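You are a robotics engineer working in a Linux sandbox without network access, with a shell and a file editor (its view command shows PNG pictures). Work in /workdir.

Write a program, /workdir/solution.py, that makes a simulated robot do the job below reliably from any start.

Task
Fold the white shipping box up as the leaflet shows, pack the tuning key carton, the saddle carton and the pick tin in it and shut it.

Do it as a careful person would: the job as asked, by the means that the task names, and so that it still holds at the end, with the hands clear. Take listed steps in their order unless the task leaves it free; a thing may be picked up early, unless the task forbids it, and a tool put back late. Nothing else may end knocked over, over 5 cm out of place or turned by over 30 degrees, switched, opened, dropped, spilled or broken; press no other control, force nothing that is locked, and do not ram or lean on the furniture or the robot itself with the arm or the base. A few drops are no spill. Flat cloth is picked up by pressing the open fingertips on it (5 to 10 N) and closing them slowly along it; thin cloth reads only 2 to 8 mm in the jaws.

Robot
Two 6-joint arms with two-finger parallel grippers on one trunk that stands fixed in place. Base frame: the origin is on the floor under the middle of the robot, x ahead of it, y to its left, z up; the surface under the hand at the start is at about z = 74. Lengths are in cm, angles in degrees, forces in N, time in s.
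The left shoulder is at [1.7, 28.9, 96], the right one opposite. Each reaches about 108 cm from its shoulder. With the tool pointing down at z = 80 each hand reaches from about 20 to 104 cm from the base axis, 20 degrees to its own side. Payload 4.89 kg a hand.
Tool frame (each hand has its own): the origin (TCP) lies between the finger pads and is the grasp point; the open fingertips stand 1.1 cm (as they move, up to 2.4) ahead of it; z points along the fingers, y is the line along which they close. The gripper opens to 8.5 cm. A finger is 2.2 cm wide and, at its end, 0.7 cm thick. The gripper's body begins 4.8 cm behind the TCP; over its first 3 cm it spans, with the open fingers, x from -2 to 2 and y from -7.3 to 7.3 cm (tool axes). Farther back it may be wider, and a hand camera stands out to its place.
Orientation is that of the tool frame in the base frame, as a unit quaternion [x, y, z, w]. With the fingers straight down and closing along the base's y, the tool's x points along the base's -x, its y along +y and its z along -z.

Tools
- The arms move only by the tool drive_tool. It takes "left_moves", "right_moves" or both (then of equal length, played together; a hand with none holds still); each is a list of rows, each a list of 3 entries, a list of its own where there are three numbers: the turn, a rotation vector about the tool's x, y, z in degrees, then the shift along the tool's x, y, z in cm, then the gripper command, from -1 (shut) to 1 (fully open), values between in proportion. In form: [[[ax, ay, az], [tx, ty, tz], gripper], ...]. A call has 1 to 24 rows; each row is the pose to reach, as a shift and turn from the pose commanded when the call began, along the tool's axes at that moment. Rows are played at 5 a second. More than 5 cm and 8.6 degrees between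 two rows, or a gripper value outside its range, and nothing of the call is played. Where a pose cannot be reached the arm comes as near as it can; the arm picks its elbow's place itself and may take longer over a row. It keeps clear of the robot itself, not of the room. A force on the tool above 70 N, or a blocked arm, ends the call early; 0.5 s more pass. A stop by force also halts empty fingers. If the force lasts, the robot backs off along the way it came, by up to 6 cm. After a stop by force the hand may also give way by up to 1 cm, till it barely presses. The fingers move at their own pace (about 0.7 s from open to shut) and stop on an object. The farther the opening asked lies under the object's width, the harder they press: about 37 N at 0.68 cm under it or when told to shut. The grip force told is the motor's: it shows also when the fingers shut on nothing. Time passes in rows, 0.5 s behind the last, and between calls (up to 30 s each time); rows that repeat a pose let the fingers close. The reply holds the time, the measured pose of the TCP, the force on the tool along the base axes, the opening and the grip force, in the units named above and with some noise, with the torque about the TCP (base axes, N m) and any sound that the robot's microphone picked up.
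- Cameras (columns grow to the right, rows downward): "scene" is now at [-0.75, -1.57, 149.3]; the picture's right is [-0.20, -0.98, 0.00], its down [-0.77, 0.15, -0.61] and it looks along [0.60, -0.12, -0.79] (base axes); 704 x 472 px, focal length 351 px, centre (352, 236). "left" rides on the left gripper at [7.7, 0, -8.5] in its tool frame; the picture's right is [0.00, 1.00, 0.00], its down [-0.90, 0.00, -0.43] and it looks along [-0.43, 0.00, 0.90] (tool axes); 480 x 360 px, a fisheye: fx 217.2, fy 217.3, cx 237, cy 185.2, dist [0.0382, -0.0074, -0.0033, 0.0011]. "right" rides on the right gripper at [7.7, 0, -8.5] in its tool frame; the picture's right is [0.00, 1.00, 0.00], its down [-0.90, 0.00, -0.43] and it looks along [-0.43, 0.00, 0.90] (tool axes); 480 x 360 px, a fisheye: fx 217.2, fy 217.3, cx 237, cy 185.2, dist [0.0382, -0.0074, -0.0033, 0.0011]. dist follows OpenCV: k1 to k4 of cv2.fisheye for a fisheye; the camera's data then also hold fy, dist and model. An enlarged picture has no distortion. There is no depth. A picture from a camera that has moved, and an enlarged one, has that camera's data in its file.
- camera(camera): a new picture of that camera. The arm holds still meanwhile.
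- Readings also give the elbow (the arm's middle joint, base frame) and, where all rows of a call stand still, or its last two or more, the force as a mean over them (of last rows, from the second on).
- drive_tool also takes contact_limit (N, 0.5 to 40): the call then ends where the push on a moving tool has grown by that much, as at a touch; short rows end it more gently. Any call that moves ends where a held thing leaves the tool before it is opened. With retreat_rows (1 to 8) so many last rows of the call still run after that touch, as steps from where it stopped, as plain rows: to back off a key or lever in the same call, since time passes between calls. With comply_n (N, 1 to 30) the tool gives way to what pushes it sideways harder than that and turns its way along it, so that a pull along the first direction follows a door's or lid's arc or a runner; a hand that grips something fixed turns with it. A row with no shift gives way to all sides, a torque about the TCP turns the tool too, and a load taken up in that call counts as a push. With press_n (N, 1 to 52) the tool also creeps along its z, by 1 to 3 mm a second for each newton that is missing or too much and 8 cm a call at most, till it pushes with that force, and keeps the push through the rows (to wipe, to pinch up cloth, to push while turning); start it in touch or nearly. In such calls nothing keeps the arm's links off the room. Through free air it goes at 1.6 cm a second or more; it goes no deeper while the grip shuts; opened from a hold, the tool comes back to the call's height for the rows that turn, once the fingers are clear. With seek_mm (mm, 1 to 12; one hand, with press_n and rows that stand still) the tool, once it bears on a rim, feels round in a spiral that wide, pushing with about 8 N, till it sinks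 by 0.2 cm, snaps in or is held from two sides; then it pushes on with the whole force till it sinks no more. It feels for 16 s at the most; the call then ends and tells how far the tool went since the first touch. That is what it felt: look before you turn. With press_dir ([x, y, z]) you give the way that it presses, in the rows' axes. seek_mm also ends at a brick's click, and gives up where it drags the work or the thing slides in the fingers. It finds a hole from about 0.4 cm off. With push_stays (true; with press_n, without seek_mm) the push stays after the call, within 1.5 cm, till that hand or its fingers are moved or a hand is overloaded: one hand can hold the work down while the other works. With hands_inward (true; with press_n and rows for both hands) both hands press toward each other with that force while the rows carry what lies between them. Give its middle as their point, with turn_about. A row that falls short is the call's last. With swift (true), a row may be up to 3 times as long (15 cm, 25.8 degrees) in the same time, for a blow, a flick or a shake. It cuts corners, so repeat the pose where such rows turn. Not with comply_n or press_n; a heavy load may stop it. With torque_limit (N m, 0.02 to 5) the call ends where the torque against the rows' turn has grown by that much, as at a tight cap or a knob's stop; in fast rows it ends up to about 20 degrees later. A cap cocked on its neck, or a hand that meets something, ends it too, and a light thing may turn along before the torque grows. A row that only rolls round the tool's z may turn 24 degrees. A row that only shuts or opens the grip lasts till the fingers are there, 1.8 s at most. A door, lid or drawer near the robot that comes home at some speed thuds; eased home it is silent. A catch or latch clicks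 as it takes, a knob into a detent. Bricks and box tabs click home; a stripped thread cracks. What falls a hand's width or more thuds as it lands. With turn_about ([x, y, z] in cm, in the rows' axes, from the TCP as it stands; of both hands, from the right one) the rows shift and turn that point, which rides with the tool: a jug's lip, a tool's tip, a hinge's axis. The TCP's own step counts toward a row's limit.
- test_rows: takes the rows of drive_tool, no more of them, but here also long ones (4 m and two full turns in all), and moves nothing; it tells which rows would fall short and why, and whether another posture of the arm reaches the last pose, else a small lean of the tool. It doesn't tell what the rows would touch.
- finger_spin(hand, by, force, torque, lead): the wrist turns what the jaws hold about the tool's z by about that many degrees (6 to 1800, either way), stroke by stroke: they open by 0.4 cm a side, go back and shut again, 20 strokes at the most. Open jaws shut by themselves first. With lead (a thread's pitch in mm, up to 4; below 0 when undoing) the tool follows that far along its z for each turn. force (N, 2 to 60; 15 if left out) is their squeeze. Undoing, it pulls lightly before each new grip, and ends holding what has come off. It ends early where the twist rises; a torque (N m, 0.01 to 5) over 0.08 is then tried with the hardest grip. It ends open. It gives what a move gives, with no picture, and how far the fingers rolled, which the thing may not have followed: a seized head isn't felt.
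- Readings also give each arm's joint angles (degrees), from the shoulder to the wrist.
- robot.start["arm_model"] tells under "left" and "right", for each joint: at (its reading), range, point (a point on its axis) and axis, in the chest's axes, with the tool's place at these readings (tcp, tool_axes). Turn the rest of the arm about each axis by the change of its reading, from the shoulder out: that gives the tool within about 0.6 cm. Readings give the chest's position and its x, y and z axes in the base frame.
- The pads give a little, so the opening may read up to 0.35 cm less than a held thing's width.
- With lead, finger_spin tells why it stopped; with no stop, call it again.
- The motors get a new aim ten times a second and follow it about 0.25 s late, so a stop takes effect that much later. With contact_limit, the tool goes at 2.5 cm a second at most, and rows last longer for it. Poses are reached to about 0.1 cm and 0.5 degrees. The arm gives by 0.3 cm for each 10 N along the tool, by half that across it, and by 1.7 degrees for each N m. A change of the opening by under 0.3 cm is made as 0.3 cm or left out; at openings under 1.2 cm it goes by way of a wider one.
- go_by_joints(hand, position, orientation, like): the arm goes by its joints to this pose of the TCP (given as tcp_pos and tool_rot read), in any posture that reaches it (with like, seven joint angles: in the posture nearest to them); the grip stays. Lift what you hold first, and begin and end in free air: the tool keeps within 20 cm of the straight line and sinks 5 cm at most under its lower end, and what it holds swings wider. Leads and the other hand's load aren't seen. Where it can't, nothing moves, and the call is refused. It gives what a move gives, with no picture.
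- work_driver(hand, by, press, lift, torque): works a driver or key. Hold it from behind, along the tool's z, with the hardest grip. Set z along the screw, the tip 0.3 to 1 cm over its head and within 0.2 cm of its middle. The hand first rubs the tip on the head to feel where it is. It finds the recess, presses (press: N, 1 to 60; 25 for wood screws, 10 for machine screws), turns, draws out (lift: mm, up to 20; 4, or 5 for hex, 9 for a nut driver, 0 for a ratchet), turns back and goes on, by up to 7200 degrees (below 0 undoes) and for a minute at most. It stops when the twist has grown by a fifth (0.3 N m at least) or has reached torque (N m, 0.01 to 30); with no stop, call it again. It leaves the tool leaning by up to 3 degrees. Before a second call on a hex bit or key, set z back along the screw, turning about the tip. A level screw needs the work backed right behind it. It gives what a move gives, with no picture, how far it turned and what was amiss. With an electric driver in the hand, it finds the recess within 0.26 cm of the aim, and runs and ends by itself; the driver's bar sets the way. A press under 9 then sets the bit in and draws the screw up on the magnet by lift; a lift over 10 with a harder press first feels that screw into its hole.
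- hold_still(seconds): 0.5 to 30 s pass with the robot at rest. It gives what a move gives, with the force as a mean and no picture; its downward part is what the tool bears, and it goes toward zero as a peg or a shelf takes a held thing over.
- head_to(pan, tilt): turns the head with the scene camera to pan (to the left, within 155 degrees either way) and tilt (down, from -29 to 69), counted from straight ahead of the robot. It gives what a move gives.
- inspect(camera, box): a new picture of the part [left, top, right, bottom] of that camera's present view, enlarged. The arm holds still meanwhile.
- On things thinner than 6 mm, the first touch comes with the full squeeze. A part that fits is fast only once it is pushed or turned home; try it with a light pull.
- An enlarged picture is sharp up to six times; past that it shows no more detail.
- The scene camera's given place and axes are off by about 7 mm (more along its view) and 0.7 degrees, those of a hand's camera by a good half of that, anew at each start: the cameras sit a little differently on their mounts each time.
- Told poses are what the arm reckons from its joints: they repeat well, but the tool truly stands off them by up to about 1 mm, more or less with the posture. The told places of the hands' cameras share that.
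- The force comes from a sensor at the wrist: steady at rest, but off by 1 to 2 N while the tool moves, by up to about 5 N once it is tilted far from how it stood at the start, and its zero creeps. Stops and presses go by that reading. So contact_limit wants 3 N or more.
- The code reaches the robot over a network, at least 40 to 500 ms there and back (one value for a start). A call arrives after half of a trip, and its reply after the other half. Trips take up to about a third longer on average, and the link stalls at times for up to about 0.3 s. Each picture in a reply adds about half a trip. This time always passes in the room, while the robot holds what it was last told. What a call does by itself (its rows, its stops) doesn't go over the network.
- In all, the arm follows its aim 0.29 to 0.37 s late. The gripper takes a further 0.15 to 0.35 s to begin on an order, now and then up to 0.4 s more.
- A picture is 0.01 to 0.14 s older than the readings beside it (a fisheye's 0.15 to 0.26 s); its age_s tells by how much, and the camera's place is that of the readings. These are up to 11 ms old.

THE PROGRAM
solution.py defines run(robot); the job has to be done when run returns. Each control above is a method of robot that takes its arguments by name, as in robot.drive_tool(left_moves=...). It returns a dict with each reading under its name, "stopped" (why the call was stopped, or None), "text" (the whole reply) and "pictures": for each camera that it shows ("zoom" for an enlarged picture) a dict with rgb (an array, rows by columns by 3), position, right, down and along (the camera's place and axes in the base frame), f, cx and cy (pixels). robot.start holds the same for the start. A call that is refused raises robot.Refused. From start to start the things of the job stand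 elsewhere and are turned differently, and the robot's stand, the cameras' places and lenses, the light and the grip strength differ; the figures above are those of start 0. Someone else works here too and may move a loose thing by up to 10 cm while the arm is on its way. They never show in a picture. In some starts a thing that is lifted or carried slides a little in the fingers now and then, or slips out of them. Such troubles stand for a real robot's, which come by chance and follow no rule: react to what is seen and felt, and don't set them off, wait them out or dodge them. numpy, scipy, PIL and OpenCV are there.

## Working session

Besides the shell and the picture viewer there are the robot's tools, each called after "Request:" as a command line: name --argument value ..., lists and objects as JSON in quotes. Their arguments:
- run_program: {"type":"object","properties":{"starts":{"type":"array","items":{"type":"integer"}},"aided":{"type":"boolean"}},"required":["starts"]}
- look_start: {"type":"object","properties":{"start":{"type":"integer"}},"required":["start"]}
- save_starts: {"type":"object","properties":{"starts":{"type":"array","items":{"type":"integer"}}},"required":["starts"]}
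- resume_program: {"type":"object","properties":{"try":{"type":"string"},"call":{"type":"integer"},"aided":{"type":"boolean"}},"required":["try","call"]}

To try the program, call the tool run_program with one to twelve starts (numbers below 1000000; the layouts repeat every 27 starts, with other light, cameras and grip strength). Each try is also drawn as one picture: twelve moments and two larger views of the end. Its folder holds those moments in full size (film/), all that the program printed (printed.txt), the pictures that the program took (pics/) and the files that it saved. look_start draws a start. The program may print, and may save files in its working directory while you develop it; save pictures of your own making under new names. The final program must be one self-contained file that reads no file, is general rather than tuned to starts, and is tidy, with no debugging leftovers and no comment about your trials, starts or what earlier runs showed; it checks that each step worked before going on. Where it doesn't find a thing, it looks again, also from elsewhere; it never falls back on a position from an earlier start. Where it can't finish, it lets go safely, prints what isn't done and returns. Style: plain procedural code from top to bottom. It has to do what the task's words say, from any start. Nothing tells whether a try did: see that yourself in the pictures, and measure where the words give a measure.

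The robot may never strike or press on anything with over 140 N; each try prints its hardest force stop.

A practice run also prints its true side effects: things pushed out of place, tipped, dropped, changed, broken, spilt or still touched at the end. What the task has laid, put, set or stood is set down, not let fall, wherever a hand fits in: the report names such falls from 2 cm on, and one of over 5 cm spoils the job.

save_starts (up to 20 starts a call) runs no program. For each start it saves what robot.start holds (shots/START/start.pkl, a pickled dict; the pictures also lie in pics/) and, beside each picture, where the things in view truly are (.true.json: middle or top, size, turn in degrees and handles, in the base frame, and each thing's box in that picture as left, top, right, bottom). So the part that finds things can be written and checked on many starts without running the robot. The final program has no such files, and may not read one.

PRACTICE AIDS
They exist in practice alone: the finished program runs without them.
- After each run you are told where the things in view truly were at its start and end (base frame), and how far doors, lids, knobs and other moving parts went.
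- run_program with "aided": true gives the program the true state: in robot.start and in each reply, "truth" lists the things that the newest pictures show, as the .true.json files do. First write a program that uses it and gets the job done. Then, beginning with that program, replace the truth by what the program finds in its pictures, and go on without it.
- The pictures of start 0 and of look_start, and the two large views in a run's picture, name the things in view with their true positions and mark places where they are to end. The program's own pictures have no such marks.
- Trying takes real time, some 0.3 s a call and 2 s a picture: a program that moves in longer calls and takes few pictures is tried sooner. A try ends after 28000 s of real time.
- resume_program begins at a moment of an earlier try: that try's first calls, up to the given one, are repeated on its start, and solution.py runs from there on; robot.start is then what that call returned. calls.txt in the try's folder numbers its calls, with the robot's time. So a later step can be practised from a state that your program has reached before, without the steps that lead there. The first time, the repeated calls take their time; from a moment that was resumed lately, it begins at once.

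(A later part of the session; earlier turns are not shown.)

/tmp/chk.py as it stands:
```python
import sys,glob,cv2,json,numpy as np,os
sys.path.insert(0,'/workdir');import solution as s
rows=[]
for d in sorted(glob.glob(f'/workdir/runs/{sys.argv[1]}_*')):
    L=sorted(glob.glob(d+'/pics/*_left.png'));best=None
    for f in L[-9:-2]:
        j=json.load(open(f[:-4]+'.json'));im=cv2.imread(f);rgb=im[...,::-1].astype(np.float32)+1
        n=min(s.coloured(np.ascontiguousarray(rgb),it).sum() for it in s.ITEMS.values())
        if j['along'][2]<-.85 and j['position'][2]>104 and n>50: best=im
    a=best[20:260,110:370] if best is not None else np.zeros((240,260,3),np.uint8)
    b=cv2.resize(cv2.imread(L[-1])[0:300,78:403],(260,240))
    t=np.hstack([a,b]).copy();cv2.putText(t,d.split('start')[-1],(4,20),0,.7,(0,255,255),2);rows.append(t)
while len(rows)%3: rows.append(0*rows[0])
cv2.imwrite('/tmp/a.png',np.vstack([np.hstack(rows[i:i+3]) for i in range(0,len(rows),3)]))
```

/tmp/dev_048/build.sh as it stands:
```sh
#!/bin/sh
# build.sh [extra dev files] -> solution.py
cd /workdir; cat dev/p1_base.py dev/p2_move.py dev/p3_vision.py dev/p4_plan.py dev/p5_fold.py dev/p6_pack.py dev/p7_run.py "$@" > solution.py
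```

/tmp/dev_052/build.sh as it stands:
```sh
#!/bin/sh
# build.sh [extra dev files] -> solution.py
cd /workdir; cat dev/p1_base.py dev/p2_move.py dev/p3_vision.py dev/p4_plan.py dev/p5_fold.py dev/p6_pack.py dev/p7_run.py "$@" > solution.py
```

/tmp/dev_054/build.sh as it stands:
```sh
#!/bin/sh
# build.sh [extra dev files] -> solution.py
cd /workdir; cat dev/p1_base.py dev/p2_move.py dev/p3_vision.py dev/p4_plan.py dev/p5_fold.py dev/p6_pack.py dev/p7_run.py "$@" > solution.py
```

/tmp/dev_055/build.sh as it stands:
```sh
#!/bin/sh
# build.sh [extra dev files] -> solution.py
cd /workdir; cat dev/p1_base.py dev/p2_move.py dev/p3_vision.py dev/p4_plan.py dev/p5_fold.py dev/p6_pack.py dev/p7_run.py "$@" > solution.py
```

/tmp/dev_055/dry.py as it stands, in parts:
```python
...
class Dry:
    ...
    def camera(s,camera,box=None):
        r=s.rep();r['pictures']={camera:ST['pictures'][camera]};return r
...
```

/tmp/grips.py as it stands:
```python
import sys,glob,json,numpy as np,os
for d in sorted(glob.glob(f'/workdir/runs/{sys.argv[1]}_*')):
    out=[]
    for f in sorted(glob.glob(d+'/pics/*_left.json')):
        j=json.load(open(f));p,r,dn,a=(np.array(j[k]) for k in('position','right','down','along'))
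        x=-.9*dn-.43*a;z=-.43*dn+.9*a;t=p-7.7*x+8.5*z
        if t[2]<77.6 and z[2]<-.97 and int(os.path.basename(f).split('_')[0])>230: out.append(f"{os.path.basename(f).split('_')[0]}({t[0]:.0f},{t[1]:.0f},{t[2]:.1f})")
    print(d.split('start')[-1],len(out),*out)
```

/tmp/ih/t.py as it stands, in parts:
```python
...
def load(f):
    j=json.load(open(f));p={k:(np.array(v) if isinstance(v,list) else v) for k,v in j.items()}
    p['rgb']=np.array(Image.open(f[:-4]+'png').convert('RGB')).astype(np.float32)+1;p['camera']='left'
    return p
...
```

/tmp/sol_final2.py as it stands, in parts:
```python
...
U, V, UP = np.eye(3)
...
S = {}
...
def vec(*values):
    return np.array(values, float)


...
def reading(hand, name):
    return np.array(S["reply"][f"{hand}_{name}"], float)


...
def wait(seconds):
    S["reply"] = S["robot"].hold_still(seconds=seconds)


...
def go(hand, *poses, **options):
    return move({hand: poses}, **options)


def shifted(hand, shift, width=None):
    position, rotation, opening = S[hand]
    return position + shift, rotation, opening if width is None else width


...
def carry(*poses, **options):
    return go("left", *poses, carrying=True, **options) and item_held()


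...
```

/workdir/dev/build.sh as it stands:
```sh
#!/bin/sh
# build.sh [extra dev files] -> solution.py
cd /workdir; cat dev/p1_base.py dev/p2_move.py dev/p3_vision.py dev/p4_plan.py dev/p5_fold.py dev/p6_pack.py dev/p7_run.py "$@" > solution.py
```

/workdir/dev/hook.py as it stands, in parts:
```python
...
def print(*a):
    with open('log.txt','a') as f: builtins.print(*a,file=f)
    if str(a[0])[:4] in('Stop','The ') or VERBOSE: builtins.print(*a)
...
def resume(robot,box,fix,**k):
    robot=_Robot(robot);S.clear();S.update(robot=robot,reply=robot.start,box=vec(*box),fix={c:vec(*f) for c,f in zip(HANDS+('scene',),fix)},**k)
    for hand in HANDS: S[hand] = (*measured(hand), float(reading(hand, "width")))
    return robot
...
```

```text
truly, at the start (base frame, cm): white shipping box middle [70.8, -10.8, 74.1], turned 165.0 degrees; tuning key carton middle [67.7, 15.6, 75.2], turned 166.0 degrees; white shipping box inside top [70.8, -11.0, 74.3], turned 165.0 degrees; saddle carton middle [84.6, 12.2, 75.0], turned -126.0 degrees; pick tin middle [93.9, 15.1, 74.9], turned 73.0 degrees; folded yellow t-shirt middle [70.2, 35.5, 77.1], turned -89.0 degrees; folded yellow t-shirt middle [70.5, 35.9, 75.0], turned -91.0 degrees; white shipping box right lid wing middle [56.2, -28.1, 74.1], turned to 0.0 degrees (shut 90.0, open 0.0); white shipping box right back ear middle [57.8, -18.0, 74.1], turned to 0.0 degrees (shut 90.0, open 0.0); white shipping box lid middle [65.7, -30.3, 74.1], turned to 0.0 degrees (shut 90.0, open 0.0); white shipping box back wall middle [68.2, -20.8, 74.1], turned to -0.0 degrees (shut 90.0, open 0.0); white shipping box lid flap middle [63.3, -39.3, 74.1], turned to 0.0 degrees (shut 90.0, open 0.0); white shipping box right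 side middle [60.4, -8.1, 74.1], turned to -0.0 degrees (shut 90.0, open 0.0); white shipping box left lid wing middle [75.0, -33.1, 74.1], turned to 0.0 degrees (shut 90.0, open 0.0); white shipping box inner wall middle [75.0, 4.9, 74.1], turned to -0.0 degrees (shut 90.0, open 0.0); white shipping box left back ear middle [78.7, -23.5, 74.1], turned to 0.0 degrees (shut 90.0, open 0.0)
truly, at the end (base frame, cm): white shipping box lid middle [53.9, -17.6, 79.5], turned to 91.9 degrees (shut 90.0, open 0.0); white shipping box right lid wing middle [46.2, -17.0, 77.5], turned to 89.8 degrees (shut 90.0, open 0.0); white shipping box wall top middle [54.1, -9.5, 79.5], turned to 87.3 degrees (shut 90.0, open 0.0); white shipping box right side middle [45.8, -16.7, 76.8], turned to 89.9 degrees (shut 90.0, open 0.0); white shipping box lid flap middle [54.1, -10.3, 77.4], turned to 87.8 degrees (shut 90.0, open 0.0); white shipping box inner wall middle [54.1, -9.9, 76.9], turned to 91.9 degrees (shut 90.0, open 0.0); white shipping box front wall middle [54.1, -9.2, 76.8], turned to 89.5 degrees (shut 90.0, open 0.0); white shipping box back wall middle [53.7, -24.6, 76.8], turned to 87.6 degrees (shut 90.0, open 0.0); white shipping box left side middle [62.1, -17.0, 76.8], turned to 89.7 degrees (shut 90.0, open 0.0); black power plug middle [69.4, -63.0, 74.6], turned -90.0 degrees; black power plug middle [69.4, -59.4, 74.6], turned -90.0 degrees; black power plug middle [69.4, -56.2, 74.6], turned -90.0 degrees; black power plug middle [69.4, -52.6, 74.6], turned -90.0 degrees; black power plug middle [69.4, -49.4, 74.6], turned -90.0 degrees; black power plug middle [69.4, -45.8, 74.6], turned -90.0 degrees
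truly, parts that move: white shipping box right lid wing turns from 90 (shut) to 0 (open) degrees: 0 at the start, 0 to 152 on the way, 89.8 at the end; white shipping box right back ear turns from 90 (shut) to 0 (open) degrees: 0 at the start, -48.3 to 147.1 on the way, 89.5 at the end; white shipping box lid turns from 90 (shut) to 0 (open) degrees: 0 at the start, -1.8 to 91.9 on the way, 91.9 at the end; white shipping box back wall turns from 90 (shut) to 0 (open) degrees: -0 at the start, -0 to 90.5 on the way, 87.6 at the end; white shipping box lid flap turns from 90 (shut) to 0 (open) degrees: 0 at the start, -26.9 to 99 on the way, 87.8 at the end; white shipping box right side turns from 90 (shut) to 0 (open) degrees: -0 at the start, -0 to 151.8 on the way, 89.9 at the end; white shipping box left lid wing turns from 90 (shut) to 0 (open) degrees: 0 at the start, 0 to 150.3 on the way, 88.9 at the end; white shipping box inner wall turns from 90 (shut) to 0 (open) degrees: -0 at the start, -0 to 108.6 on the way, 91.9 at the end
The box is folded, packed and shut.

start 2074: the program ran to its end; ended at 844 s after 481 calls; force stops 0; side effects: none; picture: runs/060_start2074/film.png
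truly, at the start (base frame, cm): white shipping box middle [56.2, -13.4, 74.1], turned 126.0 degrees; tuning key carton middle [41.4, 12.2, 75.2], turned -39.0 degrees; white shipping box inside top [56.1, -13.6, 74.3], turned 126.0 degrees; saddle carton middle [66.2, 9.4, 75.0], turned 69.0 degrees; pick tin middle [79.4, 6.8, 74.9], turned 106.0 degrees; folded yellow t-shirt middle [55.2, 30.5, 77.1], turned -89.0 degrees; folded yellow t-shirt middle [55.5, 31.0, 75.0], turned -91.0 degrees; box leaflet middle [87.4, -26.7, 87.3], turned -95.0 degrees; black power lead middle [65.0, -52.6, 74.3]; white shipping box right front ear middle [58.1, 1.3, 74.1], turned to -0.0 degrees (shut 90.0, open 0.0); white shipping box left side middle [62.7, -22.1, 74.1], turned to -0.0 degrees (shut 90.0, open 0.0); white shipping box left back ear middle [54.4, -28.2, 74.1], turned to 0.0 degrees (shut 90.0, open 0.0); black power plug middle [54.4, -50.8, 74.6], turned -90.0 degrees; black power plug middle [54.4, -54.4, 74.6], turned -90.0 degrees; black power lead middle [65.0, -59.4, 74.3]; white shipping box left front ear middle [70.9, -16.0, 74.1], turned to -0.0 degrees (shut 90.0, open 0.0)
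truly, at the end (base frame, cm): white shipping box lid middle [54.0, -17.7, 79.6], turned to 90.9 degrees (shut 90.0, open 0.0); white shipping box right lid wing middle [46.2, -17.0, 77.6], turned to 88.7 degrees (shut 90.0, open 0.0); white shipping box wall top middle [54.2, -9.6, 79.5], turned to 88.9 degrees (shut 90.0, open 0.0); white shipping box right side middle [45.8, -16.7, 76.8], turned to 89.3 degrees (shut 90.0, open 0.0); white shipping box lid flap middle [54.2, -10.4, 77.6], turned to 88.6 degrees (shut 90.0, open 0.0); white shipping box inner wall middle [54.2, -10.0, 76.8], turned to 90.3 degrees (shut 90.0, open 0.0); white shipping box back wall middle [53.7, -24.7, 76.8], turned to 87.5 degrees (shut 90.0, open 0.0); white shipping box front wall middle [54.2, -9.3, 76.8], turned to 89.5 degrees (shut 90.0, open 0.0); white shipping box left side middle [62.2, -17.2, 76.8], turned to 89.6 degrees (shut 90.0, open 0.0); black power plug middle [54.5, -64.4, 74.6], turned -90.0 degrees; black power plug middle [54.5, -61.2, 74.6], turned -90.0 degrees; black power plug middle [54.5, -68.0, 74.6], turned -90.0 degrees; black power plug middle [54.5, -57.6, 74.6], turned -90.0 degrees; black power plug middle [54.4, -54.4, 74.6], turned -90.0 degrees; black power plug middle [54.4, -50.8, 74.6], turned -90.0 degrees; black power lead middle [65.0, -66.2, 74.3]
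truly, parts that move: white shipping box right front ear turns from 90 (shut) to 0 (open) degrees: -0 at the start, -54.7 to 147.4 on the way, 89.6 at the end; white shipping box left side turns from 90 (shut) to 0 (open) degrees: -0 at the start, -0 to 151.8 on the way, 89.6 at the end; white shipping box left back ear turns from 90 (shut) to 0 (open) degrees: 0 at the start, -48.2 to 146.3 on the way, 89.5 at the end; white shipping box left front ear turns from 90 (shut) to 0 (open) degrees: -0 at the start, -48.3 to 147.8 on the way, 89.6 at the end; white shipping box right side turns from 90 (shut) to 0 (open) degrees: -0 at the start, -0 to 153.6 on the way, 89.3 at the end; white shipping box front wall turns from 90 (shut) to 0 (open) degrees: -0 at the start, -0 to 90.5 on the way, 89.5 at the end; white shipping box wall top turns from 90 (shut) to 0 (open) degrees: -0 at the start, -0 to 97.8 on the way, 88.9 at the end; white shipping box inner wall turns from 90 (shut) to 0 (open) degrees: -0 at the start, -0 to 108.5 on the way, 90.3 at the end
The box is folded, packed and shut.

start 2081: the program ran to its end; ended at 1044 s after 518 calls; force stops 0; side effects: none; picture: runs/060_start2081/film.png
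truly, at the start (base frame, cm): white shipping box middle [66.1, -17.9, 74.1], turned 49.0 degrees; tuning key carton middle [51.1, 11.8, 75.2], turned 18.0 degrees; white shipping box inside top [66.0, -17.8, 74.3], turned 49.0 degrees; saddle carton middle [84.1, 0.6, 75.0], turned 84.0 degrees; pick tin middle [78.1, 11.9, 74.9], turned 86.0 degrees; folded yellow t-shirt middle [65.2, 30.5, 77.1], turned -89.0 degrees; folded yellow t-shirt middle [65.5, 30.9, 75.0], turned -91.0 degrees; white shipping box left back ear middle [51.3, -19.4, 74.1], turned to 0.0 degrees (shut 90.0, open 0.0); white shipping box left side middle [59.1, -26.1, 74.1], turned to -0.0 degrees (shut 90.0, open 0.0); white shipping box left lid wing middle [44.3, -11.9, 74.1], turned to 0.0 degrees (shut 90.0, open 0.0); white shipping box back wall middle [58.3, -11.2, 74.1], turned to -0.0 degrees (shut 90.0, open 0.0); white shipping box lid middle [50.9, -4.8, 74.1], turned to 0.0 degrees (shut 90.0, open 0.0); white shipping box left front ear middle [66.9, -32.8, 74.1], turned to -0.0 degrees (shut 90.0, open 0.0); white shipping box front wall middle [74.0, -24.6, 74.1], turned to -0.0 degrees (shut 90.0, open 0.0); white shipping box right back ear middle [65.4, -3.0, 74.1], turned to 0.0 degrees (shut 90.0, open 0.0); white shipping box lid flap middle [43.8, 1.3, 74.1], turned to 0.0 degrees (shut 90.0, open 0.0)
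truly, at the end (base frame, cm): white shipping box lid middle [53.9, -17.7, 79.6], turned to 91.2 degrees (shut 90.0, open 0.0); white shipping box right lid wing middle [46.2, -17.2, 77.6], turned to 88.6 degrees (shut 90.0, open 0.0); white shipping box wall top middle [54.1, -9.7, 79.5], turned to 86.9 degrees (shut 90.0, open 0.0); white shipping box right side middle [45.8, -16.9, 76.8], turned to 90.4 degrees (shut 90.0, open 0.0); white shipping box lid flap middle [54.1, -10.5, 77.6], turned to 88.4 degrees (shut 90.0, open 0.0); white shipping box inner wall middle [54.1, -10.1, 76.9], turned to 92.3 degrees (shut 90.0, open 0.0); white shipping box back wall middle [53.8, -24.8, 76.8], turned to 87.5 degrees (shut 90.0, open 0.0); white shipping box front wall middle [54.1, -9.3, 76.8], turned to 89.5 degrees (shut 90.0, open 0.0); white shipping box left side middle [62.1, -17.2, 76.8], turned to 89.8 degrees (shut 90.0, open 0.0); black power plug middle [64.4, -64.4, 74.6], turned -90.0 degrees; black power plug middle [64.4, -61.2, 74.6], turned -90.0 degrees; black power plug middle [64.4, -68.0, 74.6], turned -90.0 degrees; black power plug middle [64.4, -57.6, 74.6], turned -90.0 degrees; black power plug middle [64.4, -54.4, 74.6], turned -90.0 degrees; black power plug middle [64.4, -50.8, 74.6], turned -90.0 degrees; black power lead middle [74.9, -66.2, 74.3]
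truly, parts that move: white shipping box left back ear turns from 90 (shut) to 0 (open) degrees: 0 at the start, -52.2 to 145.4 on the way, 89.5 at the end; white shipping box left side turns from 90 (shut) to 0 (open) degrees: -0 at the start, -0 to 152.9 on the way, 89.8 at the end; white shipping box left lid wing turns from 90 (shut) to 0 (open) degrees: 0 at the start, 0 to 150.6 on the way, 88.4 at the end; white shipping box back wall turns from 90 (shut) to 0 (open) degrees: -0 at the start, -0 to 90.5 on the way, 87.5 at the end; white shipping box lid turns from 90 (shut) to 0 (open) degrees: 0 at the start, -1.8 to 91.2 on the way, 91.2 at the end; white shipping box left front ear turns from 90 (shut) to 0 (open) degrees: -0 at the start, -52.3 to 147.2 on the way, 89.6 at the end; white shipping box front wall turns from 90 (shut) to 0 (open) degrees: -0 at the start, -0 to 90.5 on the way, 89.5 at the end; white shipping box right back ear turns from 90 (shut) to 0 (open) degrees: 0 at the start, -46.7 to 149.2 on the way, 89.5 at the end
The box is folded, packed and shut.

start 2088: the program ran to its end; ended at 949 s after 490 calls; force stops 0; side effects: none; picture: runs/060_start2088/film.png
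truly, at the start (base frame, cm): white shipping box middle [68.1, -19.3, 74.1], turned 138.0 degrees; tuning key carton middle [63.8, 5.4, 75.2], turned -51.0 degrees; white shipping box inside top [68.0, -19.4, 74.3], turned 138.0 degrees; saddle carton middle [75.4, 6.6, 75.0], turned 55.0 degrees; pick tin middle [88.9, 0.3, 74.9], turned 179.0 degrees; folded yellow t-shirt middle [70.2, 25.6, 77.1], turned -89.0 degrees; white shipping box lid middle [54.7, -34.4, 74.1], turned to 0.0 degrees (shut 90.0, open 0.0); white shipping box back wall middle [61.2, -27.0, 74.1], turned to -0.0 degrees (shut 90.0, open 0.0); white shipping box right lid wing middle [47.2, -28.1, 74.1], turned to 0.0 degrees (shut 90.0, open 0.0); white shipping box right back ear middle [53.2, -19.8, 74.1], turned to 0.0 degrees (shut 90.0, open 0.0); folded yellow t-shirt middle [70.5, 26.0, 75.0], turned -91.0 degrees; white shipping box left lid wing middle [61.8, -41.0, 74.1], turned to 0.0 degrees (shut 90.0, open 0.0); white shipping box lid flap middle [48.5, -41.3, 74.1], turned to 0.0 degrees (shut 90.0, open 0.0); white shipping box left back ear middle [69.4, -34.1, 74.1], turned to 0.0 degrees (shut 90.0, open 0.0); white shipping box right side middle [60.0, -12.1, 74.1], turned to -0.0 degrees (shut 90.0, open 0.0); white shipping box left side middle [76.2, -26.5, 74.1], turned to -0.0 degrees (shut 90.0, open 0.0)
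truly, at the end (base frame, cm): white shipping box lid middle [53.8, -17.8, 79.5], turned to 92.2 degrees (shut 90.0, open 0.0); white shipping box right lid wing middle [46.0, -17.2, 77.5], turned to 88.6 degrees (shut 90.0, open 0.0); white shipping box wall top middle [54.0, -9.7, 79.5], turned to 88.6 degrees (shut 90.0, open 0.0); white shipping box right side middle [45.7, -16.8, 76.8], turned to 90.3 degrees (shut 90.0, open 0.0); white shipping box lid flap middle [54.0, -10.6, 77.3], turned to 87.5 degrees (shut 90.0, open 0.0); white shipping box inner wall middle [54.0, -10.1, 76.9], turned to 90.7 degrees (shut 90.0, open 0.0); white shipping box front wall middle [54.1, -9.4, 76.8], turned to 89.5 degrees (shut 90.0, open 0.0); white shipping box back wall middle [53.5, -24.9, 76.8], turned to 87.6 degrees (shut 90.0, open 0.0); white shipping box left side middle [62.0, -17.4, 76.8], turned to 89.6 degrees (shut 90.0, open 0.0); black power plug middle [69.5, -62.6, 74.6], turned -90.0 degrees; black power plug middle [69.5, -66.2, 74.6], turned -90.0 degrees; black power plug middle [69.5, -59.4, 74.6], turned -90.0 degrees; black power plug middle [69.5, -69.4, 74.6], turned -90.0 degrees; black power plug middle [69.4, -55.8, 74.6], turned -90.0 degrees; black power plug middle [69.5, -73.0, 74.6], turned -90.0 degrees
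truly, parts that move: white shipping box lid turns from 90 (shut) to 0 (open) degrees: 0 at the start, -1 to 92.2 on the way, 92.2 at the end; white shipping box back wall turns from 90 (shut) to 0 (open) degrees: -0 at the start, -0 to 90.5 on the way, 87.6 at the end; white shipping box right lid wing turns from 90 (shut) to 0 (open) degrees: 0 at the start, 0 to 149.8 on the way, 88.6 at the end; white shipping box right back ear turns from 90 (shut) to 0 (open) degrees: 0 at the start, -49.5 to 147.3 on the way, 89.5 at the end; white shipping box left lid wing turns from 90 (shut) to 0 (open) degrees: 0 at the start, 0 to 150.3 on the way, 88.7 at the end; white shipping box lid flap turns from 90 (shut) to 0 (open) degrees: 0 at the start, -34.4 to 98.4 on the way, 87.5 at the end; white shipping box left back ear turns from 90 (shut) to 0 (open) degrees: 0 at the start, -49.1 to 145.7 on the way, 89.5 at the end; white shipping box right side turns from 90 (shut) to 0 (open) degrees: -0 at the start, -0 to 152.1 on the way, 90.3 at the end
The box is folded, packed and shut.
```

```bash
cd /workdir; cmp solution.py /tmp/sol_final2.py && python3 /tmp/chk.py 060; python3 /tmp/grips.py 060; rm -rf __pycache__
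```

```text
2011 3 314(55,15,76.9) 359(69,18,76.6) 404(81,12,76.8)
2018 3 362(69,9,76.7) 426(79,8,76.5) 471(86,13,76.7)
2025 3 375(64,5,76.9) 420(49,4,76.6) 484(69,12,76.8)
2032 5 360(40,2,76.8) 405(63,2,76.6) 425(63,2,76.6) 448(54,2,76.7) 493(73,-1,76.8)
2039 3 337(57,14,76.9) 402(81,7,76.6) 448(81,16,76.8)
2046 3 367(69,22,76.9) 412(82,23,76.6) 477(84,19,76.8)
2053 3 329(43,4,77.0) 374(67,17,76.7) 438(70,16,76.8)
2060 5 377(50,-2,76.9) 422(67,-1,76.6) 442(67,-1,76.7) 461(67,-1,76.6) 527(81,2,76.8)
2067 3 344(68,16,77.0) 389(85,12,76.9) 454(84,15,76.8)
2074 3 369(41,12,76.9) 414(66,9,76.5) 460(80,7,76.8)
2081 3 380(51,12,76.9) 444(76,3,76.6) 489(78,12,77.0)
2088 3 363(54,5,76.8) 408(76,7,76.7) 473(81,4,76.8)
```

View /tmp/a.png

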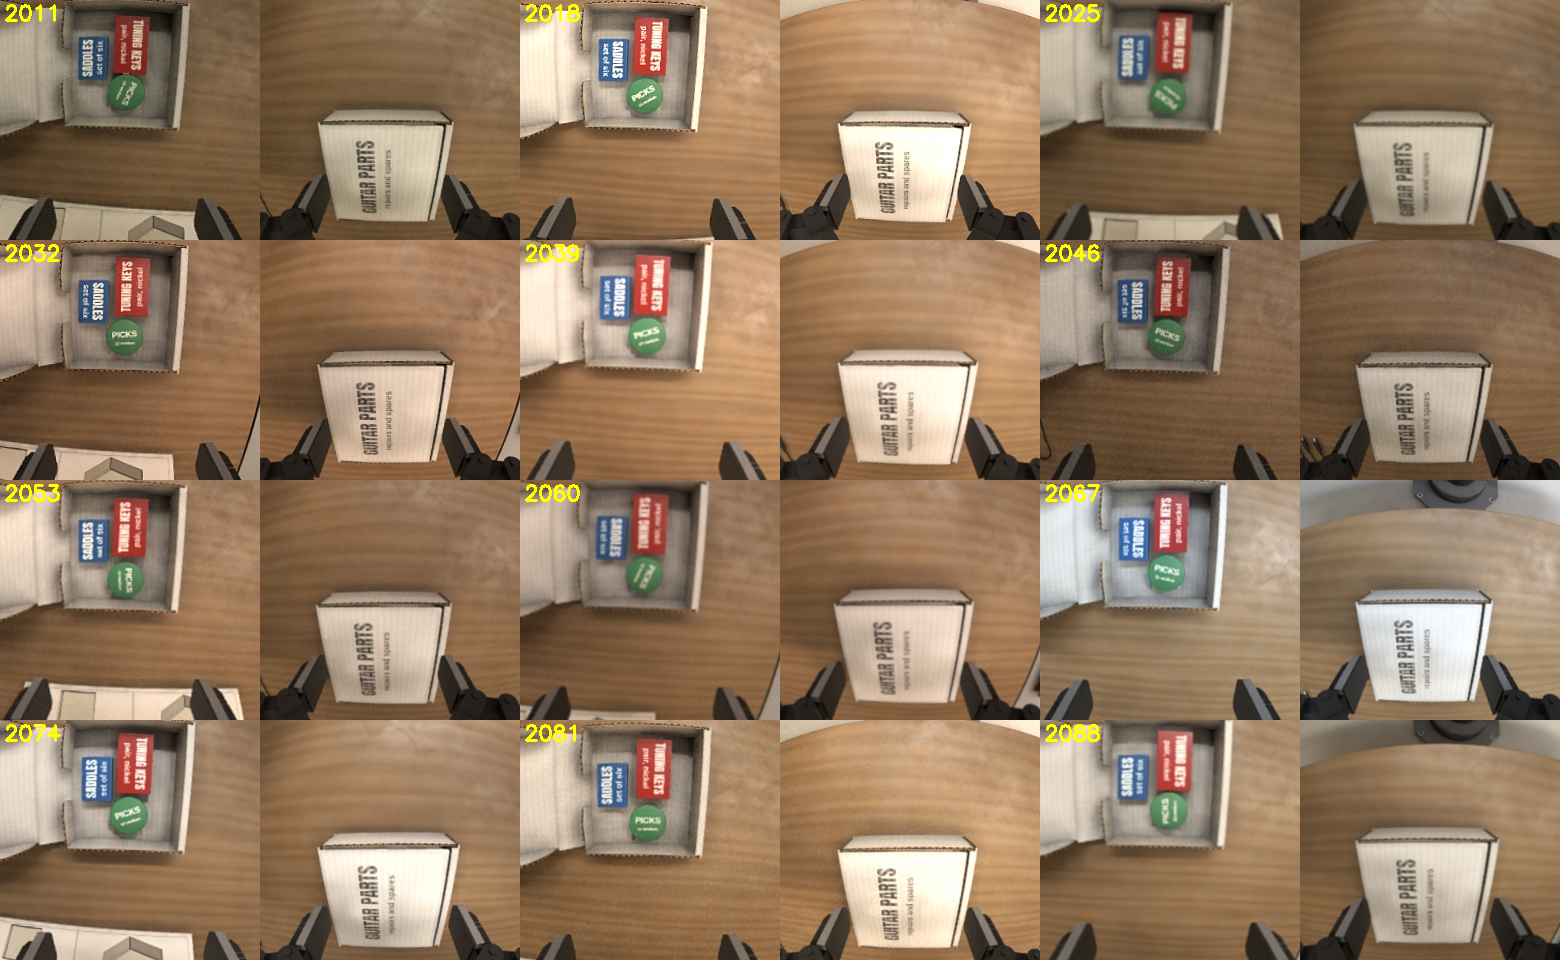

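```bash
cd /workdir; python3 - <<'EOF'
from PIL import Image, ImageDraw
import glob,os,json,numpy as np
rows=[]
for st,(a,b) in {'2032':(400,462),'2060':(417,476)}.items():
    fs=[f for f in sorted(glob.glob(f'runs/060_start{st}/pics/*_left.png')) if a<=int(os.path.basename(f)[:3])<=b]
    rows+= [(st,f) for f in fs]
n=len(rows);W=Image.new('RGB',(8*240,((n+7)//8)*200))
for i,(st,f) in enumerate(rows):
    j=json.load(open(f[:-3]+'json'));p,dn,al=(np.array(j[k]) for k in('position','down','along'));t=p-7.7*(-.9*dn-.43*al)+8.5*(-.43*dn+.9*al)
    im=Image.open(f).crop((60,50,420,350)).resize((240,200));ImageDraw.Draw(im).text((2,2),f'{st} {os.path.basename(f)[:3]} {np.round(t,1)}',fill='yellow');W.paste(im,(i%8*240,i//8*200))
W.save('/tmp/a.png');print(n)
EOF
ls runs/060_start2032; head -3 runs/060_start2032/calls.txt; grep -h "in hand.*w=5.9" runs/05[45]_*/log.txt | sed 's/.*w=/w=/' | sort | uniq -c | head -30
```

```text
33
calls.txt
film
film.png
pics
printed.txt
solution.py
1 2.7 s drive_tool
2 4.0 s head_to
3 4.2 s camera
      1 w=5.92 f=11.6
      1 w=5.92 f=12.1
      1 w=5.92 f=12.3
      1 w=5.92 f=12.4
      1 w=5.92 f=12.5
      1 w=5.92 f=12.7
      1 w=5.92 f=9.9
      1 w=5.93 f=12.7
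      1 w=5.93 f=13.2
      1 w=5.93 f=9.4
      1 w=5.93 f=9.6
      1 w=5.95 f=5.3
      1 w=5.95 f=5.9
      1 w=5.95 f=6.0
      1 w=5.95 f=7.2
      1 w=5.96 f=6.6
      1 w=5.96 f=7.5
      1 w=5.96 f=7.8
      1 w=5.96 f=7.9
      1 w=5.96 f=9.0
      1 w=5.97 f=10.1
      1 w=5.97 f=7.7
      1 w=5.97 f=7.9
      1 w=5.97 f=8.5
      1 w=5.97 f=8.8
      1 w=5.97 f=9.4
      1 w=5.97 f=9.7
      1 w=5.97 f=9.8
```

View /tmp/a.png

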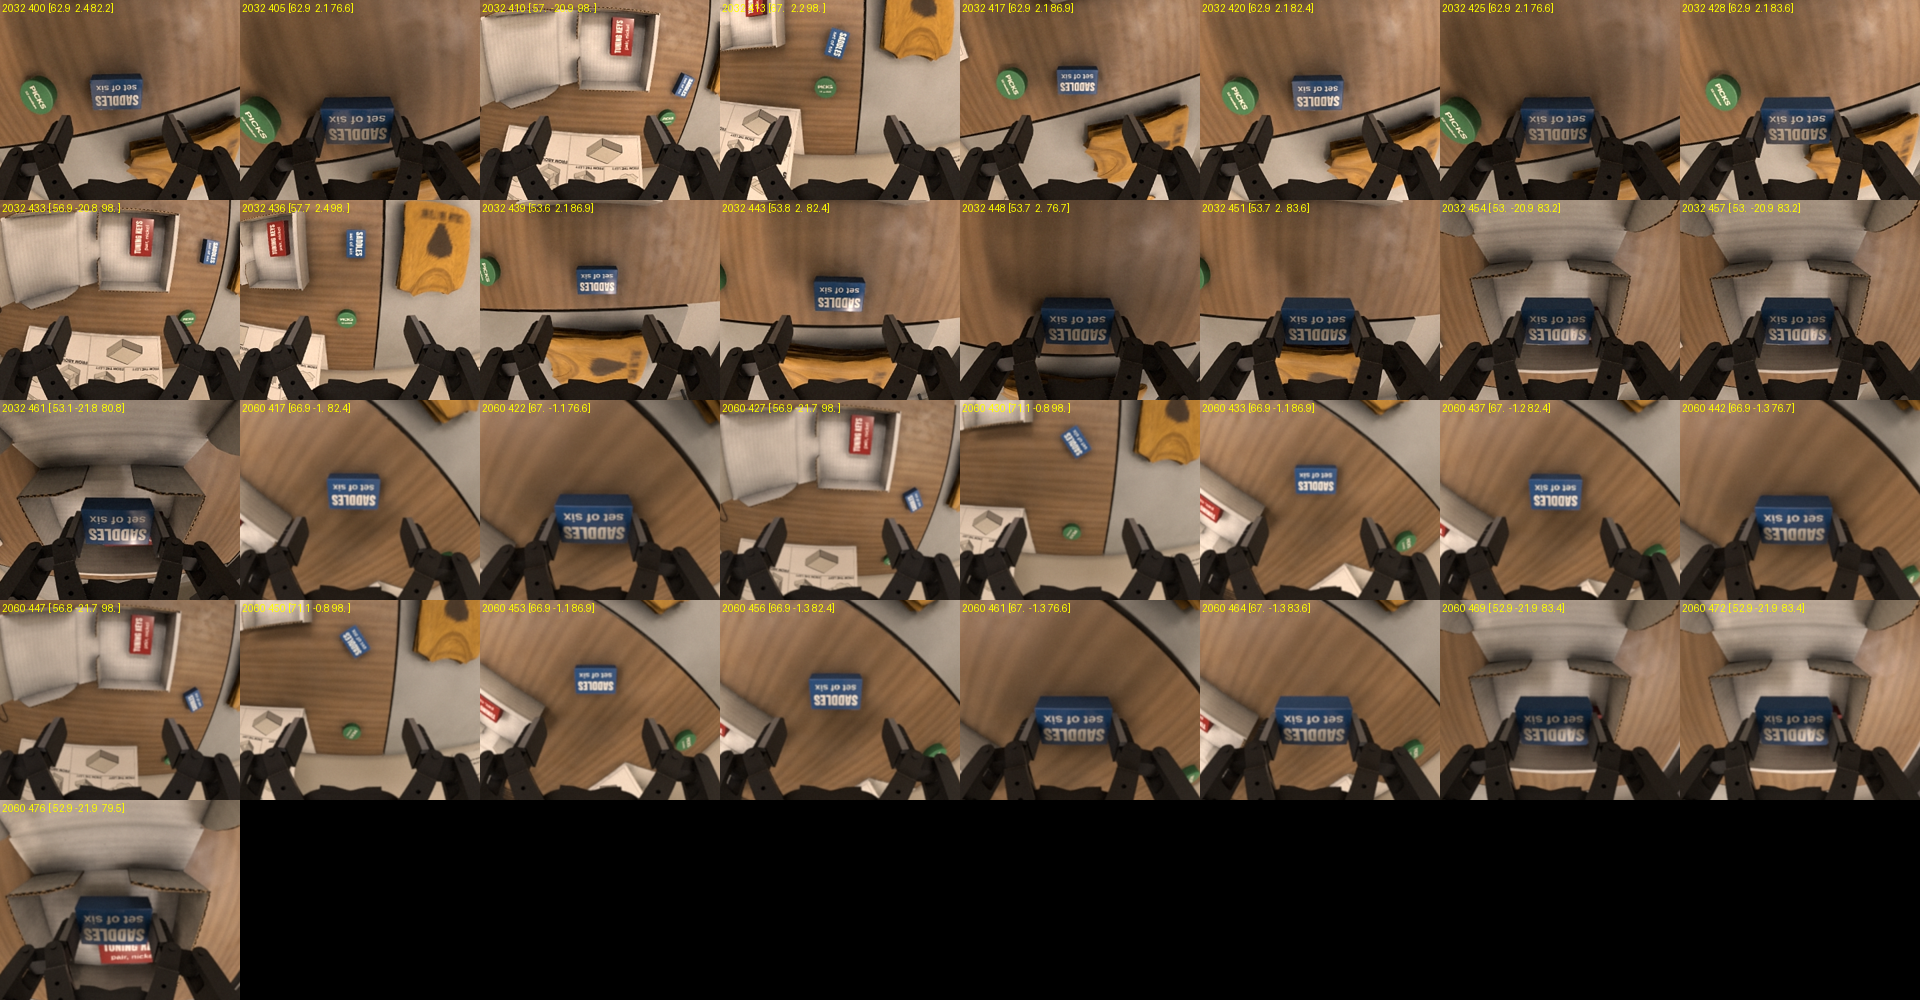

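```bash
cd /workdir; echo; grep -H "held thing" runs/05[2-5]_*/log.txt | grep "put_in_box\|fetch" | cut -c1-220; for r in 054 055 056; do python3 /tmp/grips.py $r | awk '$2>3'; done; sed -n 350,358p runs/060_start2032/calls.txt
```

```text
runs/054_start110/log.txt:    [356] stopped in row 4 (left hand): the held thing left the tool; the commanded pose is now the  pack_items:1398>pack:1497>pack:1289>put_in_box:1233>carry:1147
runs/055_start168/log.txt:    [341] stopped in row 22 (left hand): the held thing left the tool; the commanded pose is now the pack_items:1398>pack:1497>pack:1289>put_in_box:1236>carry_to:1153>carry:1147
runs/055_start174/log.txt:    [365] stopped in row 17 (left hand): the held thing left the tool; the commanded pose is now the pack_items:1398>pack:1497>pack:1289>put_in_box:1236>carry_to:1153>carry:1147
runs/055_start176/log.txt:    [308] stopped in row 4 (left hand): the held thing left the tool; the commanded pose is now the  pack_items:1398>pack:1497>pack:1289>put_in_box:1236>carry_to:1153>carry:1147
110 4 389(78,12,76.9) 426(69,11,76.8) 467(51,12,76.8) 527(76,4,76.7)
168 4 372(62,10,76.9) 410(49,-1,76.9) 451(71,9,76.6) 492(83,3,76.7)
174 4 354(50,4,77.0) 395(60,4,76.7) 418(54,4,76.6) 459(75,6,76.7)
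176 4 340(58,14,76.9) 363(56,14,76.9) 423(77,8,76.6) 465(82,16,76.7)
1065 4 372(50,4,76.9) 405(50,3,77.0) 447(60,4,76.6) 489(75,6,76.7)
1104 4 347(71,22,76.9) 388(55,23,76.6) 408(55,23,76.6) 468(79,22,76.8)
350 645.9 s camera
351 650.1 s drive_tool
352 651.4 s hold_still
353 651.6 s camera
354 655.2 s drive_tool
355 656.4 s hold_still
356 656.6 s camera
357 658.0 s drive_tool
358 659.2 s hold_still
```

```bash
cd /workdir; python3 - <<'EOF'
import glob,os
for st,w in(('2060',(417,430)),('2032',(400,434))):
    d=f'runs/060_start{st}'
    calls=[l.split() for l in open(d+'/calls.txt')]
    cams=[c for c in calls if c[-1] in('camera','inspect')]
    pics=sorted(os.path.basename(f) for f in glob.glob(d+'/pics/*.png'))
    pics=pics[len(pics)-len(cams):]
    print(st,[(p[:-4],c[0]) for p,c in zip(pics,cams) if w[0]<=int(p[:3])<=w[1]])
EOF
sed -n 368,384p runs/060_start2060/calls.txt | tr '\n' ';'
```

```text
2060 [('417_left', '379'), ('422_left', '384'), ('427_left', '389'), ('430_left', '392')]
2032 [('400_left', '359'), ('405_left', '364'), ('410_left', '369'), ('413_left', '372'), ('417_left', '375'), ('420_left', '378'), ('425_left', '383'), ('428_left', '386'), ('433_left', '391')]
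368 635.7 s camera;369 636.8 s hold_still;370 636.9 s camera;371 640.4 s drive_tool;372 641.5 s hold_still;373 641.6 s camera;374 644.4 s drive_tool;375 645.5 s hold_still;376 645.6 s camera;377 646.7 s drive_tool;378 647.9 s hold_still;379 648.0 s camera;380 648.9 s drive_tool;381 651.9 s drive_tool;382 654.0 s drive_tool;383 655.1 s hold_still;384 655.2 s camera;
```

```bash
cd /workdir; cat > dev/e.py <<'EOF'

VERBOSE=True
def run(robot):
    robot=resume(robot,(54.0,-18.0,178),np.zeros((3,6)))
    S['left']=(*S['left'][:2],5.65)
    def say(t): print(t,'z',reading('left','tcp_pos')[2],'w',reading('left','width'),'f',reading('left','gripper_force'),S['reply'].get('stopped'))
    say('gripped')
    ok=carry(shifted('left',7*UP),step=2);say(f'lift {ok}')
    print(S['reply']['text'][:300])
    wait(1);say('after')
    robot.camera(camera='left')
EOF
dev/build.sh dev/hook.py dev/e.py
```

```text
(no output)
```

Request:
resume_program --try "060_start2060" --call 384

```text
start 2060: the program ran to its end; ended at 659 s after 3 calls; force stops 0; side effects: saddle carton was let fall 3 cm into its place; picture: runs/061_start2060/film.png
truly, at the start (base frame, cm): white shipping box middle [68.1, -27.9, 74.1], turned 179.0 degrees; tuning key carton middle [50.2, -2.0, 75.2], turned 162.0 degrees; white shipping box inside top [68.1, -28.0, 74.3], turned 179.0 degrees; saddle carton middle [66.7, -1.0, 75.0], turned -142.0 degrees; pick tin middle [91.9, -2.4, 74.9], turned -28.0 degrees; folded yellow t-shirt middle [60.2, 20.5, 77.1], turned -89.0 degrees; white shipping box right lid wing middle [58.0, -48.1, 74.1], turned to 0.0 degrees (shut 90.0, open 0.0); white shipping box right back ear middle [57.1, -37.9, 74.1], turned to 0.0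 degrees (shut 90.0, open 0.0); folded yellow t-shirt middle [60.5, 20.9, 75.0], turned -91.0 degrees; white shipping box lid middle [67.7, -48.0, 74.1], turned to 0.0 degrees (shut 90.0, open 0.0); white shipping box back wall middle [67.9, -38.2, 74.1], turned to -0.0 degrees (shut 90.0, open 0.0); black power plug middle [59.4, -60.8, 74.6], turned -90.0 degrees; white shipping box right side middle [57.3, -27.7, 74.1], turned to -0.0 degrees (shut 90.0, open 0.0); white shipping box lid flap middle [67.5, -57.3, 74.1], turned to 0.0 degrees (shut 90.0, open 0.0); black power plug middle [59.4, -64.4, 74.6], turned -90.0 degrees; white shipping box left lid wing middle [77.4, -48.5, 74.1], turned to 0.0 degrees (shut 90.0, open 0.0)
truly, at the end (base frame, cm): white shipping box middle [53.8, -18.1, 74.1], turned 178.0 degrees; tuning key carton middle [51.0, -16.9, 75.5], turned 178.0 degrees; white shipping box inside top [53.8, -18.3, 74.3], turned 178.0 degrees; saddle carton middle [67.0, -1.8, 75.0], turned -138.0 degrees; pick tin middle [91.9, -2.4, 74.9], turned -28.0 degrees; white shipping box wall top middle [54.1, -10.8, 79.5], turned to 87.1 degrees (shut 90.0, open 0.0); white shipping box front wall middle [54.1, -10.4, 76.8], turned to 89.5 degrees (shut 90.0, open 0.0); white shipping box inner wall middle [54.1, -11.2, 76.9], turned to 92.1 degrees (shut 90.0, open 0.0); white shipping box left side middle [61.9, -18.4, 76.8], turned to 90.5 degrees (shut 90.0, open 0.0); folded yellow t-shirt middle [60.2, 20.5, 77.1], turned -89.0 degrees; folded yellow t-shirt middle [60.5, 20.9, 75.0], turned -91.0 degrees; white shipping box left back ear middle [58.8, -25.8, 76.8], turned to 86.7 degrees (shut 90.0, open 0.0); white shipping box right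 side middle [45.7, -17.8, 76.8], turned to 89.7 degrees (shut 90.0, open 0.0); white shipping box lid flap middle [53.0, -40.7, 88.8], turned to 53.6 degrees (shut 90.0, open 0.0); black power plug middle [59.4, -64.4, 74.6], turned -90.0 degrees; black power plug middle [59.4, -60.8, 74.6], turned -90.0 degrees
truly, parts that move: white shipping box right lid wing turns from 90 (shut) to 0 (open) degrees: 0 at the start, 0 to 149.7 on the way, 88.7 at the end; white shipping box right back ear turns from 90 (shut) to 0 (open) degrees: 0 at the start, -46.8 to 147 on the way, 85.7 at the end; white shipping box lid turns from 90 (shut) to 0 (open) degrees: 0 at the start, -0.8 to 12.9 on the way, 3.9 at the end; white shipping box back wall turns from 90 (shut) to 0 (open) degrees: -0 at the start, -0 to 39.4 on the way, 36.7 at the end; white shipping box right side turns from 90 (shut) to 0 (open) degrees: -0 at the start, -0 to 151.4 on the way, 89.7 at the end; white shipping box lid flap turns from 90 (shut) to 0 (open) degrees: 0 at the start, -30.8 to 98.2 on the way, 53.6 at the end; white shipping box left lid wing turns from 90 (shut) to 0 (open) degrees: 0 at the start, 0 to 150.5 on the way, 89.3 at the end; white shipping box inner wall turns from 90 (shut) to 0 (open) degrees: -0 at the start, -0 to 108.1 on the way, 92.1 at the end
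gripped z 76.62 w 5.95 f 7.3 None
    [1] stopped in row 4 (left hand): the held thing left the tool; the commanded pose is now the  carry:1151
lift False z 83.62 w 5.67 f 0.0 stopped in row 4 (left hand): the held thing left the tool; the commanded pose is now the measured one
time_s: 656.7
left_tcp_pos: [66.95, -1.13, 83.62]
left_tool_rot: [0.434, 0.901, 0.001, 0.0]
left_contact_force: [-0.5, 0.9, -0.3]
left_wrist_torque: [-0.12, -0.06, -0.01]
left_width: 5.67
left_gripper_force: 0.0
left_joint angles: [25.0, 43.4, 0.0, 75.7, 119.1, 90.1, -26.4]
left_elbow: [32.18, 29.01
after z 83.61 w 5.67 f 0.2 None
```

```bash
cd /workdir; dev/build.sh; cmp solution.py /tmp/sol_final2.py && echo restored; cat runs/061_start2060/log.txt
```

```text
restored
gripped z 76.62 w 5.95 f 7.3 None
    [1] stopped in row 4 (left hand): the held thing left the tool; the commanded pose is now the  carry:1151
lift False z 83.62 w 5.67 f 0.0 stopped in row 4 (left hand): the held thing left the tool; the commanded pose is now the measured one
time_s: 656.7
left_tcp_pos: [66.95, -1.13, 83.62]
left_tool_rot: [0.434, 0.901, 0.001, 0.0]
left_contact_force: [-0.5, 0.9, -0.3]
left_wrist_torque: [-0.12, -0.06, -0.01]
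left_width: 5.67
left_gripper_force: 0.0
left_joint angles: [25.0, 43.4, 0.0, 75.7, 119.1, 90.1, -26.4]
left_elbow: [32.18, 29.01
after z 83.61 w 5.67 f 0.2 None
```

```bash
cd /workdir; cat > dev/e.py <<'EOF'

VERBOSE=True
def run(robot):
    robot=resume(robot,(54.0,-18.0,178),np.zeros((3,6)))
    def say(t): print(t,'z',reading('left','tcp_pos')[2],'w',reading('left','width'),'f',reading('left','gripper_force'),S['reply'].get('stopped'))
    say('open')
    S['left']=(*S['left'][:2],5.5)
    go('left',*[S['left']]*4);wait(.5);robot.camera(camera='left')
    say('gripped')
    ok=carry(shifted('left',7*UP),step=2);say(f'lift {ok}')
    if ok:
        ok=carry(shifted('left',vec(-12,0,0)),shifted('left',0),step=3);say(f'carry {ok}')
        ok=carry(shifted('left',-7*UP),step=2);say(f'down {ok}')
    go('left',*[shifted('left',0,7.5)]*4,shifted('left',7*UP,7.5),step=2)
EOF
dev/build.sh dev/hook.py dev/e.py
```

```text
(no output)
```

Request:
resume_program --try "060_start2060" --call 381

```text
start 2060: the program ran to its end; ended at 659 s after 5 calls; force stops 0; side effects: saddle carton was let fall 4 cm into its place; picture: runs/062_start2060/film.png
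truly, at the start (base frame, cm): white shipping box middle [68.1, -27.9, 74.1], turned 179.0 degrees; tuning key carton middle [50.2, -2.0, 75.2], turned 162.0 degrees; white shipping box inside top [68.1, -28.0, 74.3], turned 179.0 degrees; saddle carton middle [66.7, -1.0, 75.0], turned -142.0 degrees; pick tin middle [91.9, -2.4, 74.9], turned -28.0 degrees; folded yellow t-shirt middle [60.2, 20.5, 77.1], turned -89.0 degrees; white shipping box right lid wing middle [58.0, -48.1, 74.1], turned to 0.0 degrees (shut 90.0, open 0.0); white shipping box right back ear middle [57.1, -37.9, 74.1], turned to 0.0 degrees (shut 90.0, open 0.0); folded yellow t-shirt middle [60.5, 20.9, 75.0], turned -91.0 degrees; white shipping box lid middle [67.7, -48.0, 74.1], turned to 0.0 degrees (shut 90.0, open 0.0); white shipping box back wall middle [67.9, -38.2, 74.1], turned to -0.0 degrees (shut 90.0, open 0.0); black power plug middle [59.4, -60.8, 74.6], turned -90.0 degrees; white shipping box right side middle [57.3, -27.7, 74.1], turned to -0.0 degrees (shut 90.0, open 0.0); white shipping box lid flap middle [67.5, -57.3, 74.1], turned to 0.0 degrees (shut 90.0, open 0.0); black power plug middle [59.4, -64.4, 74.6], turned -90.0 degrees; white shipping box left lid wing middle [77.4, -48.5, 74.1], turned to 0.0 degrees (shut 90.0, open 0.0)
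truly, at the end (base frame, cm): white shipping box middle [53.8, -18.1, 74.1], turned 178.0 degrees; tuning key carton middle [51.0, -16.9, 75.5], turned 178.0 degrees; white shipping box inside top [53.8, -18.3, 74.3], turned 178.0 degrees; saddle carton middle [67.0, -1.2, 75.0], turned -133.0 degrees; pick tin middle [91.9, -2.4, 74.9], turned -28.0 degrees; white shipping box wall top middle [54.1, -10.8, 79.5], turned to 87.1 degrees (shut 90.0, open 0.0); white shipping box front wall middle [54.1, -10.4, 76.8], turned to 89.5 degrees (shut 90.0, open 0.0); white shipping box inner wall middle [54.1, -11.2, 76.9], turned to 92.1 degrees (shut 90.0, open 0.0); white shipping box left side middle [61.9, -18.4, 76.8], turned to 90.5 degrees (shut 90.0, open 0.0); folded yellow t-shirt middle [60.2, 20.5, 77.1], turned -89.0 degrees; white shipping box lid flap middle [53.0, -40.7, 88.8], turned to 53.6 degrees (shut 90.0, open 0.0); folded yellow t-shirt middle [60.5, 20.9, 75.0], turned -91.0 degrees; white shipping box left back ear middle [58.8, -25.8, 76.8], turned to 86.7 degrees (shut 90.0, open 0.0); white shipping box right side middle [45.7, -17.8, 76.8], turned to 89.7 degrees (shut 90.0, open 0.0); black power plug middle [59.4, -64.4, 74.6], turned -90.0 degrees; black power plug middle [59.4, -60.8, 74.6], turned -90.0 degrees
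truly, parts that move: white shipping box right lid wing turns from 90 (shut) to 0 (open) degrees: 0 at the start, 0 to 149.7 on the way, 88.7 at the end; white shipping box right back ear turns from 90 (shut) to 0 (open) degrees: 0 at the start, -46.8 to 147 on the way, 85.7 at the end; white shipping box lid turns from 90 (shut) to 0 (open) degrees: 0 at the start, -0.8 to 12.9 on the way, 3.9 at the end; white shipping box back wall turns from 90 (shut) to 0 (open) degrees: -0 at the start, -0 to 39.4 on the way, 36.7 at the end; white shipping box right side turns from 90 (shut) to 0 (open) degrees: -0 at the start, -0 to 151.4 on the way, 89.7 at the end; white shipping box lid flap turns from 90 (shut) to 0 (open) degrees: 0 at the start, -30.8 to 98.2 on the way, 53.6 at the end; white shipping box left lid wing turns from 90 (shut) to 0 (open) degrees: 0 at the start, 0 to 150.5 on the way, 89.3 at the end; white shipping box inner wall turns from 90 (shut) to 0 (open) degrees: -0 at the start, -0 to 108.1 on the way, 92.1 at the end
open z 76.58 w 8.25 f 0.0 None
gripped z 76.61 w 5.95 f 9.4 None
    [4] stopped in row 4 (left hand): the held thing left the tool; the commanded pose is now the  carry:1151
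lift False z 83.6 w 5.42 f 0.1 stopped in row 4 (left hand): the held thing left the tool; the commanded pose is now the measured one
```

```bash
cd /workdir; dev/build.sh; cmp solution.py /tmp/sol_final2.py && echo restored; grep -h "in hand.*w=4\." runs/05[2-5]_*/log.txt | sed 's/.*w=/w=/' | sort | uniq -c | head
```

```text
restored
```

```bash
cd /workdir; sed -i 's/\[:2\],5.5)/[:2],5.15)/' dev/e.py; dev/build.sh dev/hook.py dev/e.py
```

```text
(no output)
```

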